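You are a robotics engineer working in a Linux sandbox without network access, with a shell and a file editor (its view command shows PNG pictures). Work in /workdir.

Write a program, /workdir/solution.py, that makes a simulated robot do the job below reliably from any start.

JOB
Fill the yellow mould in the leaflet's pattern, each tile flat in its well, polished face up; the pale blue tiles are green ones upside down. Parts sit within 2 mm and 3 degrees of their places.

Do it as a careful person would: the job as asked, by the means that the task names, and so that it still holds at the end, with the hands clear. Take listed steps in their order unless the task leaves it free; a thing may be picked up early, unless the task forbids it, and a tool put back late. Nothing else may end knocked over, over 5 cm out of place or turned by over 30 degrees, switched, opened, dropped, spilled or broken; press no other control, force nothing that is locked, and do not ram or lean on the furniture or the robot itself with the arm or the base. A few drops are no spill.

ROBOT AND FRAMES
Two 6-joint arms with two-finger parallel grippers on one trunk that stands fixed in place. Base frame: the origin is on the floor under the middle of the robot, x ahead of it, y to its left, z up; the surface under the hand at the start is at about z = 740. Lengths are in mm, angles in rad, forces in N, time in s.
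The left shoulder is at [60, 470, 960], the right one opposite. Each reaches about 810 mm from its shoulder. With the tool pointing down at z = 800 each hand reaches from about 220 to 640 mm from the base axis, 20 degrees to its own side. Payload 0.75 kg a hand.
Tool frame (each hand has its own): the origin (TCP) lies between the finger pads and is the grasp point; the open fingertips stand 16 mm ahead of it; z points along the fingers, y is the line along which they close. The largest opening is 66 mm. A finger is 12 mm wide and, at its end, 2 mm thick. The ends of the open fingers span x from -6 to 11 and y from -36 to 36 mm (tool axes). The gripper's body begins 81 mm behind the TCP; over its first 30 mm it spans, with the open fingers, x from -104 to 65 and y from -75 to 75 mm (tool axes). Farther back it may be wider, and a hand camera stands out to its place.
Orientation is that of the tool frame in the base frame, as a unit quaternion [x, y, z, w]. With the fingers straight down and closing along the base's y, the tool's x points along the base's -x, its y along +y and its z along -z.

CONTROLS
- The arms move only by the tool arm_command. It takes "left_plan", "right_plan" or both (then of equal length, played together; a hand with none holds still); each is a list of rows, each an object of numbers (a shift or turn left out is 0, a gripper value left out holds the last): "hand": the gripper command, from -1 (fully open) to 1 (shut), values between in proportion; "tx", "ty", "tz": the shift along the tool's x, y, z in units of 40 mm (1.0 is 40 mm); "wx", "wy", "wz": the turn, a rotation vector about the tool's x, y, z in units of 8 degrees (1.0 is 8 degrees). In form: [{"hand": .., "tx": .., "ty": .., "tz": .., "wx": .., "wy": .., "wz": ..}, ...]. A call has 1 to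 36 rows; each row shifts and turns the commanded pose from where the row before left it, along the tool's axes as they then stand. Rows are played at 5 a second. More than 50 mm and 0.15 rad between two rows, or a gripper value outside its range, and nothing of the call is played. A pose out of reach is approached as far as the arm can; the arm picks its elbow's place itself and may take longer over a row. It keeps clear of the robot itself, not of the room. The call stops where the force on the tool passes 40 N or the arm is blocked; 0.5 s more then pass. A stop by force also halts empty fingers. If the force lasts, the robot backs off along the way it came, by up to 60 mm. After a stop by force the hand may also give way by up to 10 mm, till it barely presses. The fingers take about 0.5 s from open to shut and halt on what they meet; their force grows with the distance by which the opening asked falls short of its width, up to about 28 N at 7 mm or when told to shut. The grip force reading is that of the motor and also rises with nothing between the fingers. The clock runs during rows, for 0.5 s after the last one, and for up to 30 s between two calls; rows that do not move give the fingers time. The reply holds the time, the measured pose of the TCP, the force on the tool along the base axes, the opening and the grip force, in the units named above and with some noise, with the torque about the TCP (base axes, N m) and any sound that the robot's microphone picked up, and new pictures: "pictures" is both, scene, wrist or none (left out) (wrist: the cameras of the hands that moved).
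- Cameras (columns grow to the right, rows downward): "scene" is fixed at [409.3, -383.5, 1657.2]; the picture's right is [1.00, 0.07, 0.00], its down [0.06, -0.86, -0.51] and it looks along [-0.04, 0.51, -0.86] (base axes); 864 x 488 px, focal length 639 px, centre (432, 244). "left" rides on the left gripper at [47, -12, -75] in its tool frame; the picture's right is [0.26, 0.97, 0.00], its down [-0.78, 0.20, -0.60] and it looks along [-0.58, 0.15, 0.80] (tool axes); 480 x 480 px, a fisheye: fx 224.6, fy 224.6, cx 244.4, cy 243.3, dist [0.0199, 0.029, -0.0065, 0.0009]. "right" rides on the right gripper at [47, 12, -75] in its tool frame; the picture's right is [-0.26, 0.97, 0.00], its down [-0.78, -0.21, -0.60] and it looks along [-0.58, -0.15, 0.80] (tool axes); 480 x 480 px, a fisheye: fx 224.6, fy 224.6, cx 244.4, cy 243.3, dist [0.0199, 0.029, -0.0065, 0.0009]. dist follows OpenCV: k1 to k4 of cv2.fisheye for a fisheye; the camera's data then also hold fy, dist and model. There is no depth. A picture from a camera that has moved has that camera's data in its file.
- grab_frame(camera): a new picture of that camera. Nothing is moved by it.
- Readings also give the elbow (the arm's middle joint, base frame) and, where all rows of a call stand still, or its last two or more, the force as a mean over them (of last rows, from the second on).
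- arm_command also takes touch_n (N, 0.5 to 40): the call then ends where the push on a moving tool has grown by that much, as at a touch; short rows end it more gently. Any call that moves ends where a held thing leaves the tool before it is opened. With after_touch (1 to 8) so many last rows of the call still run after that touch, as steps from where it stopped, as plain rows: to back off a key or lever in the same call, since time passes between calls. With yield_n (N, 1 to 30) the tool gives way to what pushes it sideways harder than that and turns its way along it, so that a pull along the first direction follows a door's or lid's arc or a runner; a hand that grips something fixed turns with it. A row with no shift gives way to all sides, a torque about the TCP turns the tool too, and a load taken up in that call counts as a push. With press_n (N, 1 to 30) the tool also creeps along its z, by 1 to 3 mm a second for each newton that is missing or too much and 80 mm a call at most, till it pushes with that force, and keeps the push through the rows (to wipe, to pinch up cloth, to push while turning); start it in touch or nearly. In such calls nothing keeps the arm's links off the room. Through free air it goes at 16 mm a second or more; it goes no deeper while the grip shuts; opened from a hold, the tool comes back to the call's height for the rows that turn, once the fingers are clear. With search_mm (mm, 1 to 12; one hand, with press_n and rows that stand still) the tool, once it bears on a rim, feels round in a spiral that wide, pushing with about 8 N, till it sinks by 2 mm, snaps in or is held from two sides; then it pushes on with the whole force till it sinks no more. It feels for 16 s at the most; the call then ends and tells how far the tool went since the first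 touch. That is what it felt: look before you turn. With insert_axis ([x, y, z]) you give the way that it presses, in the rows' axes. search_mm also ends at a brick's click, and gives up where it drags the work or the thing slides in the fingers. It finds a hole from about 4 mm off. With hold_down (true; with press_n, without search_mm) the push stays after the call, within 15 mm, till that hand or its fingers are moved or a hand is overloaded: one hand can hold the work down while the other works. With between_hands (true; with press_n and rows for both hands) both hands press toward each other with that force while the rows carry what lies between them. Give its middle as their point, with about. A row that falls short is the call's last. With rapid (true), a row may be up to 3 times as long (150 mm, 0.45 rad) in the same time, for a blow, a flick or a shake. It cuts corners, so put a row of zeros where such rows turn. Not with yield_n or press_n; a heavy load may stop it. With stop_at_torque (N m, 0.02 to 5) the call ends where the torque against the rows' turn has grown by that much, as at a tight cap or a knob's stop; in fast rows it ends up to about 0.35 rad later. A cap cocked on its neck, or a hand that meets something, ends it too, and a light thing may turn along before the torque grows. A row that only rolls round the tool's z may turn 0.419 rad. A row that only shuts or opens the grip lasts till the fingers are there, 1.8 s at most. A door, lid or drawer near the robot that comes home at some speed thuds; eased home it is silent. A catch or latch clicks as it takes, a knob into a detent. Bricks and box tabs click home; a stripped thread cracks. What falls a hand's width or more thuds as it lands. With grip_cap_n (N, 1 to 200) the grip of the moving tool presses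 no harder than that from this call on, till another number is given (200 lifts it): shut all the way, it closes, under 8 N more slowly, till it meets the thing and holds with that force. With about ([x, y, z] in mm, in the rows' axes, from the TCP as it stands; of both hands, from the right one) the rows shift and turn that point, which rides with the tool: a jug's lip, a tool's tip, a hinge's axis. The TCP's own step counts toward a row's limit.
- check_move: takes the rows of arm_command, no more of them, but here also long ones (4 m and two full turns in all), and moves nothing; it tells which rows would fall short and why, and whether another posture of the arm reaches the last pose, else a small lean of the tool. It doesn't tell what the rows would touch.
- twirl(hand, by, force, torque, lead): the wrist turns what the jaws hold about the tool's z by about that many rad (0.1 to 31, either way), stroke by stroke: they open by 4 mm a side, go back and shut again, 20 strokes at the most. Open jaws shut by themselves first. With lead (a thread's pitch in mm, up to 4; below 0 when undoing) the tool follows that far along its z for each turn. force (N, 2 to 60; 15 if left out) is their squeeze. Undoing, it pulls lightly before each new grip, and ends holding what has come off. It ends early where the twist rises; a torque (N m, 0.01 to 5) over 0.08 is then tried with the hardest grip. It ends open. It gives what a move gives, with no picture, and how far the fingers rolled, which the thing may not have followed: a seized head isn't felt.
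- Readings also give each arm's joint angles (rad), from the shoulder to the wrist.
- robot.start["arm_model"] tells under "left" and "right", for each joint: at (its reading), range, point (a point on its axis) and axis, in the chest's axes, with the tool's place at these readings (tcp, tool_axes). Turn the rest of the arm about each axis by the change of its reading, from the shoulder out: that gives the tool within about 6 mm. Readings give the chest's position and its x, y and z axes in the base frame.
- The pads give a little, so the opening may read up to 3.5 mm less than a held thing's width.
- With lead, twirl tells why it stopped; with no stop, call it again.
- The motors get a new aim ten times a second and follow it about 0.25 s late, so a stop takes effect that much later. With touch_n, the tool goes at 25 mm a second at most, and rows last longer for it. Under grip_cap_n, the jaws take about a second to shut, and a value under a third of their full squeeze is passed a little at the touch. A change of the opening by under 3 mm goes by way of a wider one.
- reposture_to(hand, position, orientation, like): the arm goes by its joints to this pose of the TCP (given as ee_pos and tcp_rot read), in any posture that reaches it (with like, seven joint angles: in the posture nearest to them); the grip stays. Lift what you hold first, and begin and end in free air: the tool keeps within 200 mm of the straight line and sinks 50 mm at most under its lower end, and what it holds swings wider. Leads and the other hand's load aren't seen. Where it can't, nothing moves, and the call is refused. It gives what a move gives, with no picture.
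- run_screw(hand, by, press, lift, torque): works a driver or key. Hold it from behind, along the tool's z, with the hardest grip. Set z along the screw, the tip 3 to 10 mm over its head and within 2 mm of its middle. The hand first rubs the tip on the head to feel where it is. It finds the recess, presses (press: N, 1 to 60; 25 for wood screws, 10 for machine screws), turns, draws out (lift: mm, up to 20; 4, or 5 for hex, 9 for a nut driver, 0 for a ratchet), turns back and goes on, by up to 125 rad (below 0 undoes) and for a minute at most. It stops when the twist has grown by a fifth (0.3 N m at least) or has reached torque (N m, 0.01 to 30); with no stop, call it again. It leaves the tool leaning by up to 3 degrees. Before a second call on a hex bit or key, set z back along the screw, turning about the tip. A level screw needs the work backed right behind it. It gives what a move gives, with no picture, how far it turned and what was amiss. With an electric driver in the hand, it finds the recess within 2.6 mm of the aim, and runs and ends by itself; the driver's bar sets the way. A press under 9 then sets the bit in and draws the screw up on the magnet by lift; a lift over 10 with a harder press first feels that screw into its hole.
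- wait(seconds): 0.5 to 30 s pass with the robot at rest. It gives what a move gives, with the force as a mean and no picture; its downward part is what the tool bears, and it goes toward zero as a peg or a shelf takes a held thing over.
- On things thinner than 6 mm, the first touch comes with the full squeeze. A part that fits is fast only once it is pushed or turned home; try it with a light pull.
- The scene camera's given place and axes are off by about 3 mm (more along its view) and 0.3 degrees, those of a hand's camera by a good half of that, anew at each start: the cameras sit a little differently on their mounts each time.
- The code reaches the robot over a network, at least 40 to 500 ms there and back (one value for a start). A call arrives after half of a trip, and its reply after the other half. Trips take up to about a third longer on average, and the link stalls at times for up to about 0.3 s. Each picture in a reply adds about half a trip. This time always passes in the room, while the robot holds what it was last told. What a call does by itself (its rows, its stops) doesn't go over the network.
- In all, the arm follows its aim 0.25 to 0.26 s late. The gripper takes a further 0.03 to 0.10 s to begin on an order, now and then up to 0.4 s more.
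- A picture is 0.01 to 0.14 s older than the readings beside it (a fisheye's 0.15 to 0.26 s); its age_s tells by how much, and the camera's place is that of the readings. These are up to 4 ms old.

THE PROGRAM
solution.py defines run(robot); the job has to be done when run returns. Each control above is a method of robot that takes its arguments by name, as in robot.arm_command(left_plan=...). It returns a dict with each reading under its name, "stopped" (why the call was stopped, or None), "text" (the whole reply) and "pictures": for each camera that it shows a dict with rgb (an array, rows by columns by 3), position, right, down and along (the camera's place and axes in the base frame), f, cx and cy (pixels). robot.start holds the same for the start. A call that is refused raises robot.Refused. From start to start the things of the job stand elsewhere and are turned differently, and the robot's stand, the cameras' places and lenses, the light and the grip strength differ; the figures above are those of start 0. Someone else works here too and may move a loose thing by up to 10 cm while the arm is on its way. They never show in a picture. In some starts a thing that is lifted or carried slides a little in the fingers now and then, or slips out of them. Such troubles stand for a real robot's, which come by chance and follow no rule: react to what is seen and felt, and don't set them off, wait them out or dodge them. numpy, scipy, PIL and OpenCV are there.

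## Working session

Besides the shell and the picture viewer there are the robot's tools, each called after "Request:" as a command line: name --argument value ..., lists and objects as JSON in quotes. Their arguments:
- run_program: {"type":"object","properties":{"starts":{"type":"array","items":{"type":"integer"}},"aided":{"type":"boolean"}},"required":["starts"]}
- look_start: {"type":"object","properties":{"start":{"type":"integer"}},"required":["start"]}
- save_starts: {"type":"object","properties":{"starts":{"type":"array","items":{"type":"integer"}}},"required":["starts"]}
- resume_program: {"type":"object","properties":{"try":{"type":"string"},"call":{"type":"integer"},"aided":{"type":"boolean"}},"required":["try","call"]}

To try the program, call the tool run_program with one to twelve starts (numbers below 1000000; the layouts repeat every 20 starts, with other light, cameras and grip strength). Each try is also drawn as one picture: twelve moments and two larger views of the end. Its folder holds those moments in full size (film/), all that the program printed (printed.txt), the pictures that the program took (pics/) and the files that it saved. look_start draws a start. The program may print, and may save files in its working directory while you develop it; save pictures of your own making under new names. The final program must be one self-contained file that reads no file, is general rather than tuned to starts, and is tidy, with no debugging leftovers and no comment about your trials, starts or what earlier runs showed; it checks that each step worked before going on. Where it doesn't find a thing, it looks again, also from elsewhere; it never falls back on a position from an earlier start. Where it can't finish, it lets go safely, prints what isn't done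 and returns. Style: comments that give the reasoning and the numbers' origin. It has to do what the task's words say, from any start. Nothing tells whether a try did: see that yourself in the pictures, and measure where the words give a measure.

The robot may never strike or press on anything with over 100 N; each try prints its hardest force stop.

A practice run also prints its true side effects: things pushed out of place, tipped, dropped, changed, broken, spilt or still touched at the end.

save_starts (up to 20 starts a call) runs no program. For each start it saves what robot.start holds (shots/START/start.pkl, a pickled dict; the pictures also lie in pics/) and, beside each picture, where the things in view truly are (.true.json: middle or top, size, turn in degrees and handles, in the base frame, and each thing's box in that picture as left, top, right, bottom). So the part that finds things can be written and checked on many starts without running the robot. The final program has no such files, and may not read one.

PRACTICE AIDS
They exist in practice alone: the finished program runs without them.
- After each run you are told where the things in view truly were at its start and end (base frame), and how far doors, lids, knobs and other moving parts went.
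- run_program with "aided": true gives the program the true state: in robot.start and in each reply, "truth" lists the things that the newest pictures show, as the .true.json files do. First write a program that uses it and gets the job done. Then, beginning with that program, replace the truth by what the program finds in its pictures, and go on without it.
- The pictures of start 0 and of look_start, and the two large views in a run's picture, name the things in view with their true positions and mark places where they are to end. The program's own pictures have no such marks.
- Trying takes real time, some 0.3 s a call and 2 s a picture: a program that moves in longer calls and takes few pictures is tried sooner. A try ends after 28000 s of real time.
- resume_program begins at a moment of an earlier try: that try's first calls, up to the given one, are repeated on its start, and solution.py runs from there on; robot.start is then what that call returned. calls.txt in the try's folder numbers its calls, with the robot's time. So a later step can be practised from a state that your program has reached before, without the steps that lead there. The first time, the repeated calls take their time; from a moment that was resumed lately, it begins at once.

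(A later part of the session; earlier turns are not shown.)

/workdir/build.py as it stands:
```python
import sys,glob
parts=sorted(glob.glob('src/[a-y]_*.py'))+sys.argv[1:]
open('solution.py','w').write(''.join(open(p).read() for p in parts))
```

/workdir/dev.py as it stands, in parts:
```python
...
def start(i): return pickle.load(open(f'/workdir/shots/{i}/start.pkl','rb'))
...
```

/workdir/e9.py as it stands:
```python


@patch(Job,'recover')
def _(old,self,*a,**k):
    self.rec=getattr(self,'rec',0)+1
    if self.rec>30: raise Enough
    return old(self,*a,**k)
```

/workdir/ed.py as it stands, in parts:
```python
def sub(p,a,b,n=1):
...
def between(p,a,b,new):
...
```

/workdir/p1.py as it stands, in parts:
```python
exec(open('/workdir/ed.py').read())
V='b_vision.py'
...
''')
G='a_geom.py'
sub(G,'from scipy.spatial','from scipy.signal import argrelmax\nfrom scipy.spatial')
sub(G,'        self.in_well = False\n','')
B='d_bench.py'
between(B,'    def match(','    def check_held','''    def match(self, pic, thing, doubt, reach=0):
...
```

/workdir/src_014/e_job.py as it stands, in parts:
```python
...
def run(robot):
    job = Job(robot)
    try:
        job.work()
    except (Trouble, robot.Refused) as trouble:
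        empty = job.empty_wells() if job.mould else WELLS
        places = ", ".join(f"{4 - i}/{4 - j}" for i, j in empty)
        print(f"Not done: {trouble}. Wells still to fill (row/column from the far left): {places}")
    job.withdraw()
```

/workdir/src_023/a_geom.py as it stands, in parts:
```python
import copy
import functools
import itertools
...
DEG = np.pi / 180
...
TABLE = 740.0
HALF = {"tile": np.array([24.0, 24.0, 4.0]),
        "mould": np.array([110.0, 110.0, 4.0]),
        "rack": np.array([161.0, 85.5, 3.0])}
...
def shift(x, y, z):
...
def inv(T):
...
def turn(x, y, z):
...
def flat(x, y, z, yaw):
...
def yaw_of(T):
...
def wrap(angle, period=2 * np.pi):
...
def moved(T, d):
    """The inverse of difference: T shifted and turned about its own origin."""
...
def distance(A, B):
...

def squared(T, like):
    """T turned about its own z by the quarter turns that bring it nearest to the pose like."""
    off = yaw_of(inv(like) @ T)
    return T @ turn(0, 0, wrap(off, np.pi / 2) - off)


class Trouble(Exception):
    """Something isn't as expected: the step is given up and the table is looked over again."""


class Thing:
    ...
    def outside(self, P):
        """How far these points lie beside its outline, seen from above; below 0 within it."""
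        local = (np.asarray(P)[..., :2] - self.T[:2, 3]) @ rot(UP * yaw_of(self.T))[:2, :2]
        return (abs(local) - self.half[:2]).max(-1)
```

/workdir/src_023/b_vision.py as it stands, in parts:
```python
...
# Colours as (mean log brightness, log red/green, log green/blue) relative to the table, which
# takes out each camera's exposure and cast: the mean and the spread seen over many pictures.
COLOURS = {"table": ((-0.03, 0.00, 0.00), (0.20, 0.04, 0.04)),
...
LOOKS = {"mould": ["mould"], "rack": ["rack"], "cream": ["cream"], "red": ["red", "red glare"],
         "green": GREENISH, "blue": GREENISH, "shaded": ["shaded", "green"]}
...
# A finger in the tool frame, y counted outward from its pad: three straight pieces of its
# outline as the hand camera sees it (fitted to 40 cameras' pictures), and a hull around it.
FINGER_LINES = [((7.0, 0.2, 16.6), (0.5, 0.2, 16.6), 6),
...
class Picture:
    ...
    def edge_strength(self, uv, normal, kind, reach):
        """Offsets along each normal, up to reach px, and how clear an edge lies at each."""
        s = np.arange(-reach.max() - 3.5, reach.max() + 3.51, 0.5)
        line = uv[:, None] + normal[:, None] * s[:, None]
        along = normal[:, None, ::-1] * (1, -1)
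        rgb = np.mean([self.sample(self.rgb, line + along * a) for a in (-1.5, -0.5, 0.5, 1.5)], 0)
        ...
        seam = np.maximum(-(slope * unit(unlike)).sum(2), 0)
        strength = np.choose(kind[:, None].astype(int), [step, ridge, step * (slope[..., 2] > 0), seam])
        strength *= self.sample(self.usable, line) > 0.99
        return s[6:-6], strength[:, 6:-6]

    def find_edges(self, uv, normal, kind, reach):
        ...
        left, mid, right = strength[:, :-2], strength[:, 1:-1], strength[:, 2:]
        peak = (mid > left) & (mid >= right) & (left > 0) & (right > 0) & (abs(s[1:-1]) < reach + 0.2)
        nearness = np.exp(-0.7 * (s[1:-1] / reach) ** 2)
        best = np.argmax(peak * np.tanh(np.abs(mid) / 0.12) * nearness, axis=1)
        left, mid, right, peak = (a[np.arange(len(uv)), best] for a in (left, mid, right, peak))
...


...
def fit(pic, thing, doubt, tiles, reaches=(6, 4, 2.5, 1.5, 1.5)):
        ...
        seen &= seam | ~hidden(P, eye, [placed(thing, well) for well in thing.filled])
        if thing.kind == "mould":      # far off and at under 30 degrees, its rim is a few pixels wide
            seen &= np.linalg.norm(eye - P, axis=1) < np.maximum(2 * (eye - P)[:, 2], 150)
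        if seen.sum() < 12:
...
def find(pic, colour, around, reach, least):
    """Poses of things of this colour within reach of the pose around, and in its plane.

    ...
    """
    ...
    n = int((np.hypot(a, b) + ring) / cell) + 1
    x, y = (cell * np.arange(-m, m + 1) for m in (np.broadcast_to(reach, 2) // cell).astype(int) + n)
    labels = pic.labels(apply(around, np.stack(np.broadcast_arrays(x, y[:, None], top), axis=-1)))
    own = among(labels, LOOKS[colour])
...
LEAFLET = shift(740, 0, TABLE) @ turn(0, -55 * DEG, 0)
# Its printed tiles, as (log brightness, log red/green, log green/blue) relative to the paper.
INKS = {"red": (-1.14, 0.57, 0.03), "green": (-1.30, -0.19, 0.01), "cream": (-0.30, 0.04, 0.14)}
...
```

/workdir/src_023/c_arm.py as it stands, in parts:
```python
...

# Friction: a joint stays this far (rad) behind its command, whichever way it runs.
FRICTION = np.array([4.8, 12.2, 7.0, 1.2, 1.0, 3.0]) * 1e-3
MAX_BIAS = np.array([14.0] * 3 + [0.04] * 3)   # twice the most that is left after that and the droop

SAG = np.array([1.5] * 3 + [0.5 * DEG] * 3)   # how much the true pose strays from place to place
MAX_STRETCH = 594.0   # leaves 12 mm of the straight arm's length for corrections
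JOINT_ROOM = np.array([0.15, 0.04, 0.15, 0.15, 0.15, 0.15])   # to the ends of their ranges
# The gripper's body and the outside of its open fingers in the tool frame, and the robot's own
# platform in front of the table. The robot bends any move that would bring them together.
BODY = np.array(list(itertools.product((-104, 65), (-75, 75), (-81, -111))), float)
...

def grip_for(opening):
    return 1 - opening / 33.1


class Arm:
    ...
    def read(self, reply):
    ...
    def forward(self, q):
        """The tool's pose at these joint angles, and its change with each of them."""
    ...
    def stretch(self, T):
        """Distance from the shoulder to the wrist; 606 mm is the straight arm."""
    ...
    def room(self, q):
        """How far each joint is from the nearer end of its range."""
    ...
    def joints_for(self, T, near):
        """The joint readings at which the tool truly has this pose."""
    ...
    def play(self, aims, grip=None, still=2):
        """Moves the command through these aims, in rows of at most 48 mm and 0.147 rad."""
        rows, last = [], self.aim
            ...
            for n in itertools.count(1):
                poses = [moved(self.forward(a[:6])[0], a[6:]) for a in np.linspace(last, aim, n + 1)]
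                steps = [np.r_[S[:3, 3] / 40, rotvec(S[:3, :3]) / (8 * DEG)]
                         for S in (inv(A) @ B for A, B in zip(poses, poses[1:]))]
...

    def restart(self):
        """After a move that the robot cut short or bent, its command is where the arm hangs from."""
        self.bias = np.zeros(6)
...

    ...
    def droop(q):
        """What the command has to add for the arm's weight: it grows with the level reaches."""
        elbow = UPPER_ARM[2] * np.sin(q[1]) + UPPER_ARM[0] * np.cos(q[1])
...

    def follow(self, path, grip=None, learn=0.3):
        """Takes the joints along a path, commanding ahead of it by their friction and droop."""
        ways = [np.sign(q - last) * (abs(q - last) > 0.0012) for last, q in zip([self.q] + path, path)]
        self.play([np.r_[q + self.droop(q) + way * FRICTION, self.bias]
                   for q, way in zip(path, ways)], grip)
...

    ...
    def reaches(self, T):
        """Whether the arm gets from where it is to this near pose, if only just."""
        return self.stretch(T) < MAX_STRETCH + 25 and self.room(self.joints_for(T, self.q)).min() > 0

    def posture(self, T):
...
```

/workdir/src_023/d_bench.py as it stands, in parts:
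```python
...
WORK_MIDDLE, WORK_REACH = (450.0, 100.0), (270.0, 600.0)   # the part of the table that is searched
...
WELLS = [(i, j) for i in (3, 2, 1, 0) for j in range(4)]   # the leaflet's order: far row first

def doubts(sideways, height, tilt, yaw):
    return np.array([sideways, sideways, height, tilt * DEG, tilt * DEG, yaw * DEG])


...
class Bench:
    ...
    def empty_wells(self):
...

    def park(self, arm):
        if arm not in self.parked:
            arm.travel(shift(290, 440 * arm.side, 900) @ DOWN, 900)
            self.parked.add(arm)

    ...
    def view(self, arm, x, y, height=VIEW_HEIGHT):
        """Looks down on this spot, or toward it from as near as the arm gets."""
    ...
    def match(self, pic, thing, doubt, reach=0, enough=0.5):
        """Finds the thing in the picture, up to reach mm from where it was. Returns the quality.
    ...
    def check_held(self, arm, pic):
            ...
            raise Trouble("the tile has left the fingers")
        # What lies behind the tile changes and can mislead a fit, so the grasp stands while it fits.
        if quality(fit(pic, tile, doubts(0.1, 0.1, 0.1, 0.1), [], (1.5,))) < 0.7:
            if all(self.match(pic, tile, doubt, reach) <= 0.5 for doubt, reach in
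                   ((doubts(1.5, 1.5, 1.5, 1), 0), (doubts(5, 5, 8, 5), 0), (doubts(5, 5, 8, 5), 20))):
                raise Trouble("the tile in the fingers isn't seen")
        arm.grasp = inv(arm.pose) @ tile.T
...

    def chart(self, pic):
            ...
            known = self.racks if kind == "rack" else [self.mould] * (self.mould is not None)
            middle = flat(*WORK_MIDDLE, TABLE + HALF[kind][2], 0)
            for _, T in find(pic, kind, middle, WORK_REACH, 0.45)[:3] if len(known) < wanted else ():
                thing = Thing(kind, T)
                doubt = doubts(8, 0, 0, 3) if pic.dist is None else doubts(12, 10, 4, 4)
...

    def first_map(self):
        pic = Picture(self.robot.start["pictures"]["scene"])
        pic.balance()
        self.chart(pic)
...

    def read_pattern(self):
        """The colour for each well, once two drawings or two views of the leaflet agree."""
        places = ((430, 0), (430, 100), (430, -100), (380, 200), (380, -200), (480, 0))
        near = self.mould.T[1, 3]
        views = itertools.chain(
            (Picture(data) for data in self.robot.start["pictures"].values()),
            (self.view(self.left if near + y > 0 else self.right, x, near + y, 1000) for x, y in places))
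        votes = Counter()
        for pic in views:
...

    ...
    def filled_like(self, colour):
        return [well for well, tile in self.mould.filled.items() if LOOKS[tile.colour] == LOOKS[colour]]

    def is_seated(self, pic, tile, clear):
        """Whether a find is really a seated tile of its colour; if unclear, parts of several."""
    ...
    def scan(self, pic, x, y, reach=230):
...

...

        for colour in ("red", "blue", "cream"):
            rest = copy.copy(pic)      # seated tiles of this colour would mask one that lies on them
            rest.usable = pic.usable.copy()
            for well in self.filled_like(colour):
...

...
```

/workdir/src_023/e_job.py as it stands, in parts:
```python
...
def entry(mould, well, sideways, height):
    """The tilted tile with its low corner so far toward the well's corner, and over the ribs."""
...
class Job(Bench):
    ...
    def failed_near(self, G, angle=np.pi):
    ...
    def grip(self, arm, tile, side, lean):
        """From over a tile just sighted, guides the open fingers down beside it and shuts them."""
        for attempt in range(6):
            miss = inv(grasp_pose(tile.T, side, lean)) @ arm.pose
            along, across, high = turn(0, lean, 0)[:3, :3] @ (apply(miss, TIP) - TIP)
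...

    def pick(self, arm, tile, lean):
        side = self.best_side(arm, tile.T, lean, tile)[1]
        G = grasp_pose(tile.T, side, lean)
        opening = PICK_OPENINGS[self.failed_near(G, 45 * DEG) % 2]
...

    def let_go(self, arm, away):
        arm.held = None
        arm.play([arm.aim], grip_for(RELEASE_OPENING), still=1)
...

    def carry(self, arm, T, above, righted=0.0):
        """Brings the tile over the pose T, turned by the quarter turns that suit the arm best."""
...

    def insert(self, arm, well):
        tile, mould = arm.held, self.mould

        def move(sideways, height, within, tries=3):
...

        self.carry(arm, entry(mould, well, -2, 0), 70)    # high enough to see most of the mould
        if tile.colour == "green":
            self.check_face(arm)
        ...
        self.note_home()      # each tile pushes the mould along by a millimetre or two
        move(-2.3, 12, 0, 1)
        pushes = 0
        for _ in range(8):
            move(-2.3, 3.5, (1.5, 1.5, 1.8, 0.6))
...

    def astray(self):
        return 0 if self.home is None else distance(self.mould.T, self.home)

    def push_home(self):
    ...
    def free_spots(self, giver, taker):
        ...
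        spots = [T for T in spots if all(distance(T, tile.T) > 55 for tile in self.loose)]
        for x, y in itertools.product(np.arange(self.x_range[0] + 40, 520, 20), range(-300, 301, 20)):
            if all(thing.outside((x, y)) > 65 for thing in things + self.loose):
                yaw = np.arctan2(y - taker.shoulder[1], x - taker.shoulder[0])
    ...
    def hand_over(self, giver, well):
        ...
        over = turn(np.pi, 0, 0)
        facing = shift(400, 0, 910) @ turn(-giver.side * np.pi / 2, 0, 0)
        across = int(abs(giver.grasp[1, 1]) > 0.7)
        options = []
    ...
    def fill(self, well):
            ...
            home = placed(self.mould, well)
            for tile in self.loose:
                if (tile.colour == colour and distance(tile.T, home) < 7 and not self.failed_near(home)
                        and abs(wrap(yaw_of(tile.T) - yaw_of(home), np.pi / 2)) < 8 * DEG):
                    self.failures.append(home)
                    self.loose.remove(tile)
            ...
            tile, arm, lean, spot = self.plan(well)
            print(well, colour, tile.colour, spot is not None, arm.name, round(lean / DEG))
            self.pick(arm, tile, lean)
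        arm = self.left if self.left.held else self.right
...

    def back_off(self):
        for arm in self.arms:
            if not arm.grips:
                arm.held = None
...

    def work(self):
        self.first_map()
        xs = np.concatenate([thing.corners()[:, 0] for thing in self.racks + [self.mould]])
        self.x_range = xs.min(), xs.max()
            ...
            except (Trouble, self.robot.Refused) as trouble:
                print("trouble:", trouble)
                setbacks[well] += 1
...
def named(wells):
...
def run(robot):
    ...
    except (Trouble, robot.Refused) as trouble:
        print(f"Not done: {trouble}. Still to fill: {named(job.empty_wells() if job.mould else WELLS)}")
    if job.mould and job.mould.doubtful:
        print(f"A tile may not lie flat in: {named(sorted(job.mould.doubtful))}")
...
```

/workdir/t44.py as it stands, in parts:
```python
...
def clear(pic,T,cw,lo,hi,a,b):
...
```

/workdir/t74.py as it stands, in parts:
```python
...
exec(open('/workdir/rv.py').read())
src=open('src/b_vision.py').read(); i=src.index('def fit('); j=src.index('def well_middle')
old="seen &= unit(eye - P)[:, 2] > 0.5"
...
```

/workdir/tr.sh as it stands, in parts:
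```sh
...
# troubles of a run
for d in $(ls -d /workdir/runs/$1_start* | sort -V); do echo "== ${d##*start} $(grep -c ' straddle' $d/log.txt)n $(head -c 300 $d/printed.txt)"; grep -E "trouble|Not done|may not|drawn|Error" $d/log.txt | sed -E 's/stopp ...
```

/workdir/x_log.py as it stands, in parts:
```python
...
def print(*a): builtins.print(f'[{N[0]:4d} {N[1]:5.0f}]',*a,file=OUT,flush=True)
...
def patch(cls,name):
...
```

```bash
cd /workdir && cat > t80.py <<'E'
exec(open('/workdir/ed.py').read())
A,B,C,D,E='a_geom.py','b_vision.py','c_arm.py','d_bench.py','e_job.py'
sub(A,'import copy\n','''"""Fills the mould with mosaic tiles in the leaflet's pattern.

The fixed camera gives a first map of the mould and the two racks, and the pattern is read off
the leaflet. The arms' readings are millimetres and degrees off, so each grasp and each insertion
is aimed by the hand's own camera, which shows the fingers, the tile and the well in one picture.
A tile that lies upside down is passed to the other hand, which takes it from below. Each step is
checked; if one fails, the table is looked over again and the work goes on from what is found.

Lengths are in mm and angles in rad. A pose is a 4 x 4 matrix in the base frame.
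"""
import copy
''')
between(A,'def squared(','class Trouble','')
sub(A,'''return (abs(local) - self.half[:2]).max(-1)
''','''return (abs(local) - self.half[:2]).max(-1)


''')
sub(B,"the mean and the spread seen over many pictures.","their mean and spread, measured in pictures.")
sub(B,"""outline as the hand camera sees it (fitted to 40 cameras' pictures), and a hull around it.""",
      """outline (end, end, number of points), measured in hand-camera pictures; and a hull around it.""")
sub(B,'''        strength = np.choose(kind[:, None].astype(int), [step, ridge, step * (slope[..., 2] > 0), seam])
''','''        rim = step * (slope[..., 2] > 0)
        strength = np.choose(kind[:, None].astype(int), [step, ridge, rim, seam])
''')
sub(B,'''        peak = (mid > left) & (mid >= right) & (left > 0) & (right > 0) & (abs(s[1:-1]) < reach + 0.2)
''','''        peak = (mid > left) & (mid >= right) & (left > 0) & (right > 0)
        peak &= abs(s[1:-1]) < reach + 0.2
''')
sub(B,'''        if thing.kind == "mould":      # far off and at under 30 degrees, its rim is a few pixels wide
''','''        if thing.kind == "mould":      # far off and at under 30 degrees, its rim is a mere line
''')
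sub(B,'''    x, y = (cell * np.arange(-m, m + 1) for m in (np.broadcast_to(reach, 2) // cell).astype(int) + n)
''','''    counts = (np.broadcast_to(reach, 2) // cell).astype(int) + n
    x, y = (cell * np.arange(-m, m + 1) for m in counts)
''')
sub(B,'''# Its printed tiles, as (log brightness, log red/green, log green/blue) relative to the paper.''',
      '''# Its printed tiles, measured like the colours above, but relative to the paper.''')
sub(C,'''# Friction: a joint stays this far (rad) behind its command, whichever way it runs.
FRICTION = np.array([4.8, 12.2, 7.0, 1.2, 1.0, 3.0]) * 1e-3
MAX_BIAS = np.array([14.0] * 3 + [0.04] * 3)   # twice the most that is left after that and the droop

SAG = np.array([1.5] * 3 + [0.5 * DEG] * 3)   # how much the true pose strays from place to place
''','''# Measured as command minus reading: friction keeps a joint this far behind, whichever way it runs.
FRICTION = np.array([4.8, 12.2, 7.0, 1.2, 1.0, 3.0]) * 1e-3
MAX_BIAS = np.array([14.0] * 3 + [0.04] * 3)   # twice what that and the droop leave unexplained
SAG = np.array([1.5] * 3 + [0.5 * DEG] * 3)    # how much the true pose strays from place to place

''')
sub(C,'''# The gripper's body and the outside of its open fingers in the tool frame, and the robot's own
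# platform in front of the table. The robot bends any move that would bring them together.''',
'''# The gripper's body and the outside of its open fingers in the tool frame, from the robot's
# description; and its own platform in front of the table, measured in pictures. The robot bends
# any move that would bring them together.''')
sub(C,'''def grip_for(opening):
''','''def grip_for(opening):
    """The gripper's command, which runs from -1 at 66.2 mm to 1 when shut."""
''')
sub(C,'''                poses = [moved(self.forward(a[:6])[0], a[6:]) for a in np.linspace(last, aim, n + 1)]
''','''                stops = np.linspace(last, aim, n + 1)
                poses = [moved(self.forward(stop[:6])[0], stop[6:]) for stop in stops]
''')
sub(C,'''"""After a move that the robot cut short or bent, its command is where the arm hangs from."""''',
      '''"""After a move that the robot cut short or bent, the arm hangs from its new command."""''')
sub(C,'''"""What the command has to add for the arm's weight: it grows with the level reaches."""''',
      '''"""What the command has to add for the arm's weight: measured per mm of level reach."""''')
sub(C,'''        ways = [np.sign(q - last) * (abs(q - last) > 0.0012) for last, q in zip([self.q] + path, path)]
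''','''        runs = np.diff([self.q] + path, axis=0)
        ways = np.sign(runs) * (abs(runs) > 0.0012)      # a joint that is there isn't driven on
''')
sub(C,'''        return self.stretch(T) < MAX_STRETCH + 25 and self.room(self.joints_for(T, self.q)).min() > 0
''','''        return (self.stretch(T) < MAX_STRETCH + 25
                and self.room(self.joints_for(T, self.q)).min() > 0)
''')
sub(C,'''        """Moves the command through these aims, in rows of at most 48 mm and 0.147 rad."""''',
      '''        """Moves the command through these aims, in rows just under the 50 mm and 0.15 rad allowed."""'''.replace('Moves the command through these aims, in rows just under the 50 mm and 0.15 rad allowed','Takes the command through these aims, in rows under the 50 mm and 0.15 rad allowed'))
sub(D,'''            if all(self.match(pic, tile, doubt, reach) <= 0.5 for doubt, reach in
                   ((doubts(1.5, 1.5, 1.5, 1), 0), (doubts(5, 5, 8, 5), 0), (doubts(5, 5, 8, 5), 20))):
''','''            little, much = doubts(1.5, 1.5, 1.5, 1), doubts(5, 5, 8, 5)
            if all(self.match(pic, tile, doubt, reach) <= 0.5
                   for doubt, reach in ((little, 0), (much, 0), (much, 20))):
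''')
sub(D,'''        # What lies behind the tile changes and can mislead a fit, so the grasp stands while it fits.''',
      '''        # What lies behind the tile changes and can mislead, so the grasp stands while it fits.''')
sub(D,'''            middle = flat(*WORK_MIDDLE, TABLE + HALF[kind][2], 0)
            for _, T in find(pic, kind, middle, WORK_REACH, 0.45)[:3] if len(known) < wanted else ():
''','''            if len(known) == wanted:
                continue
            middle = flat(*WORK_MIDDLE, TABLE + HALF[kind][2], 0)
            for _, T in find(pic, kind, middle, WORK_REACH, 0.45)[:3]:
''')
sub(D,'''        places = ((430, 0), (430, 100), (430, -100), (380, 200), (380, -200), (480, 0))
        near = self.mould.T[1, 3]
        views = itertools.chain(
            (Picture(data) for data in self.robot.start["pictures"].values()),
            (self.view(self.left if near + y > 0 else self.right, x, near + y, 1000) for x, y in places))
''','''        places = np.array([(430, 0), (430, 100), (430, -100), (380, 200), (380, -200), (480, 0)])
        places = places + (0, self.mould.T[1, 3])      # it stands somewhere behind the mould
        views = itertools.chain(
            (Picture(data) for data in self.robot.start["pictures"].values()),
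            (self.view(self.left if y > 0 else self.right, x, y, 1000) for x, y in places))
''')
sub(D,'''        return [well for well, tile in self.mould.filled.items() if LOOKS[tile.colour] == LOOKS[colour]]
''','''        return [well for well, tile in self.mould.filled.items()
                if LOOKS[tile.colour] == LOOKS[colour]]
''')
sub(D,'''            rest = copy.copy(pic)      # seated tiles of this colour would mask one that lies on them
''','''            rest = copy.copy(pic)      # seated tiles of this colour would mask one lying on them
''')
sub(E,'''        for x, y in itertools.product(np.arange(self.x_range[0] + 40, 520, 20), range(-300, 301, 20)):
''','''        xs, ys = np.arange(self.x_range[0] + 40, 520, 20), range(-300, 301, 20)   # both arms' reach
        for x, y in itertools.product(xs, ys):
''')
sub(E,'''            for tile in self.loose:
                if (tile.colour == colour and distance(tile.T, home) < 7 and not self.failed_near(home)
                        and abs(wrap(yaw_of(tile.T) - yaw_of(home), np.pi / 2)) < 8 * DEG):
''','''            for tile in self.loose:      # one that lies all but in the well needs only a nudge
                askew = abs(wrap(yaw_of(tile.T) - yaw_of(home), np.pi / 2))
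                if (tile.colour == colour and distance(tile.T, home) < 7 and askew < 8 * DEG
                        and not self.failed_near(home)):
''')
sub(E,'''            print(well, colour, tile.colour, spot is not None, arm.name, round(lean / DEG))
''','')
sub(E,'''print("trouble:", trouble)''','''print(f"Setback: {trouble}")''')
sub(E,'''        print(f"Not done: {trouble}. Still to fill: {named(job.empty_wells() if job.mould else WELLS)}")
''','''        empty = job.empty_wells() if job.mould else WELLS
        print(f"Not done: {trouble}. Still to fill: {named(empty) if empty else 'none'}")
''')
sub(E,'''        self.carry(arm, entry(mould, well, -2, 0), 70)    # high enough to see most of the mould
''','''        self.carry(arm, entry(mould, well, -2, 0), 70)    # high enough to see most of the mould
''')
sub(E,'''        move(-2.3, 12, 0, 1)
        pushes = 0
''','''        # The low corner starts 3 mm from both walls, dips as far below the ribs' tops, and is then
        # aimed a little past the walls, so that it ends against them.
        move(-2.3, 12, 0, 1)
        pushes = 0
''')
sub(E,'''        for attempt in range(6):
            miss = inv(grasp_pose''','''        for attempt in range(6):      # the height has to be closest: it decides the grip's depth
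            miss = inv(grasp_pose''')
sub(E,'''    def let_go(self, arm, away):
''','''    def let_go(self, arm, away):
''')
sub(E,'''    def pick(self, arm, tile, lean):
''','''    def pick(self, arm, tile, lean):
        """Takes a loose tile and lifts it clear."""
''')
sub(E,'''    def insert(self, arm, well):
''','''    def insert(self, arm, well):
        """Puts the held tile into this well, unless it turns out to show another colour."""
''')
sub(E,'''    def back_off(self):
''','''    def back_off(self):
        """Opens the empty hands, and draws the working ones back along their fingers."""
''')
sub(E,'''    def astray(self):
''','''    def astray(self):
        """How far the mould has come from there."""
''')
sub(E,'''    def work(self):
''','''    def work(self):
        """Fills well after well, and looks afresh after each setback."""
''')
sub(E,'''        facing = shift(400, 0, 910) @ turn(-giver.side * np.pi / 2, 0, 0)
''','''        # The hands meet midway between the arms, high enough to be level over the work.
        facing = shift(400, 0, 910) @ turn(-giver.side * np.pi / 2, 0, 0)
''')
sub(D,'''def doubts(sideways, height, tilt, yaw):
''','''def doubts(sideways, height, tilt, yaw):
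    """How far the six parts of a pose may be off; given in mm and degrees."""
''')
sub(D,'''    def first_map(self):
''','''    def first_map(self):
        """Finds the mould and the racks; with the hands' cameras if the fixed one fails to."""
''')
sub(D,'''    def park(self, arm):
''','''    def park(self, arm):
        """Draws a hand back to its own side, where the other arm can't meet it."""
''')
E
python3 t80.py && awk 'length>100 {print FILENAME": "FNR": "length}' src/*.py
cat >> x_log.py <<'E'
@patch(Job,'plan')
def _(old,self,well):
    r=old(self,well); print(well,self.pattern[well],r[0].colour,r[3] is not None,r[1].name,round(r[2]/DEG)); return r
E
sed -i 's/"trouble|Not done/"trouble|Setback|Not done/; s/s\/trouble: \/\//s\/(trouble|Setback): \/\//' tr.sh; cat tr.sh
python3 build.py && python3 -c "
import solution as s, numpy as np
print('ok')" && sed -n 135,150p solution.py && diff <(cat src_023/*.py) <(cat src/*.py) | grep -c '^[<>]'
```

```text
#!/bin/bash
# troubles of a run
for d in $(ls -d /workdir/runs/$1_start* | sort -V); do echo "== ${d##*start} $(grep -c ' straddle' $d/log.txt)n $(head -c 300 $d/printed.txt)"; grep -E "trouble|Setback|Not done|may not|drawn|Error" $d/log.txt | sed -E 's/stopped in row [0-9]+ //; s/; the commanded.*//; s/(trouble|Setback): //; s/ +/ /g; s/\(the readings.*//' | cut -c1-110; done
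ok
    def corners(self):
        return apply(self.T, np.array(list(itertools.product((-1, 1), repeat=3))) * self.half)

    def outside(self, P):
        """How far these points lie beside its outline, seen from above; below 0 within it."""
        local = (np.asarray(P)[..., :2] - self.T[:2, 3]) @ rot(UP * yaw_of(self.T))[:2, :2]
        return (abs(local) - self.half[:2]).max(-1)


# ---------------------------------------------------------------- pictures

# Colours as (mean log brightness, log red/green, log green/blue) relative to the table, which
# takes out each camera's exposure and cast: their mean and spread, measured in pictures.
COLOURS = {"table": ((-0.03, 0.00, 0.00), (0.20, 0.04, 0.04)),
           "mould": ((-0.15, 0.30, 0.62), (0.35, 0.11, 0.24)),
           "red": ((-0.53, 0.54, 0.11), (0.30, 0.17, 0.08)),
113
```

```bash
cd /workdir && python3 build.py x_log.py e9.py && rm -f log.txt
```

```text
(no output)
```

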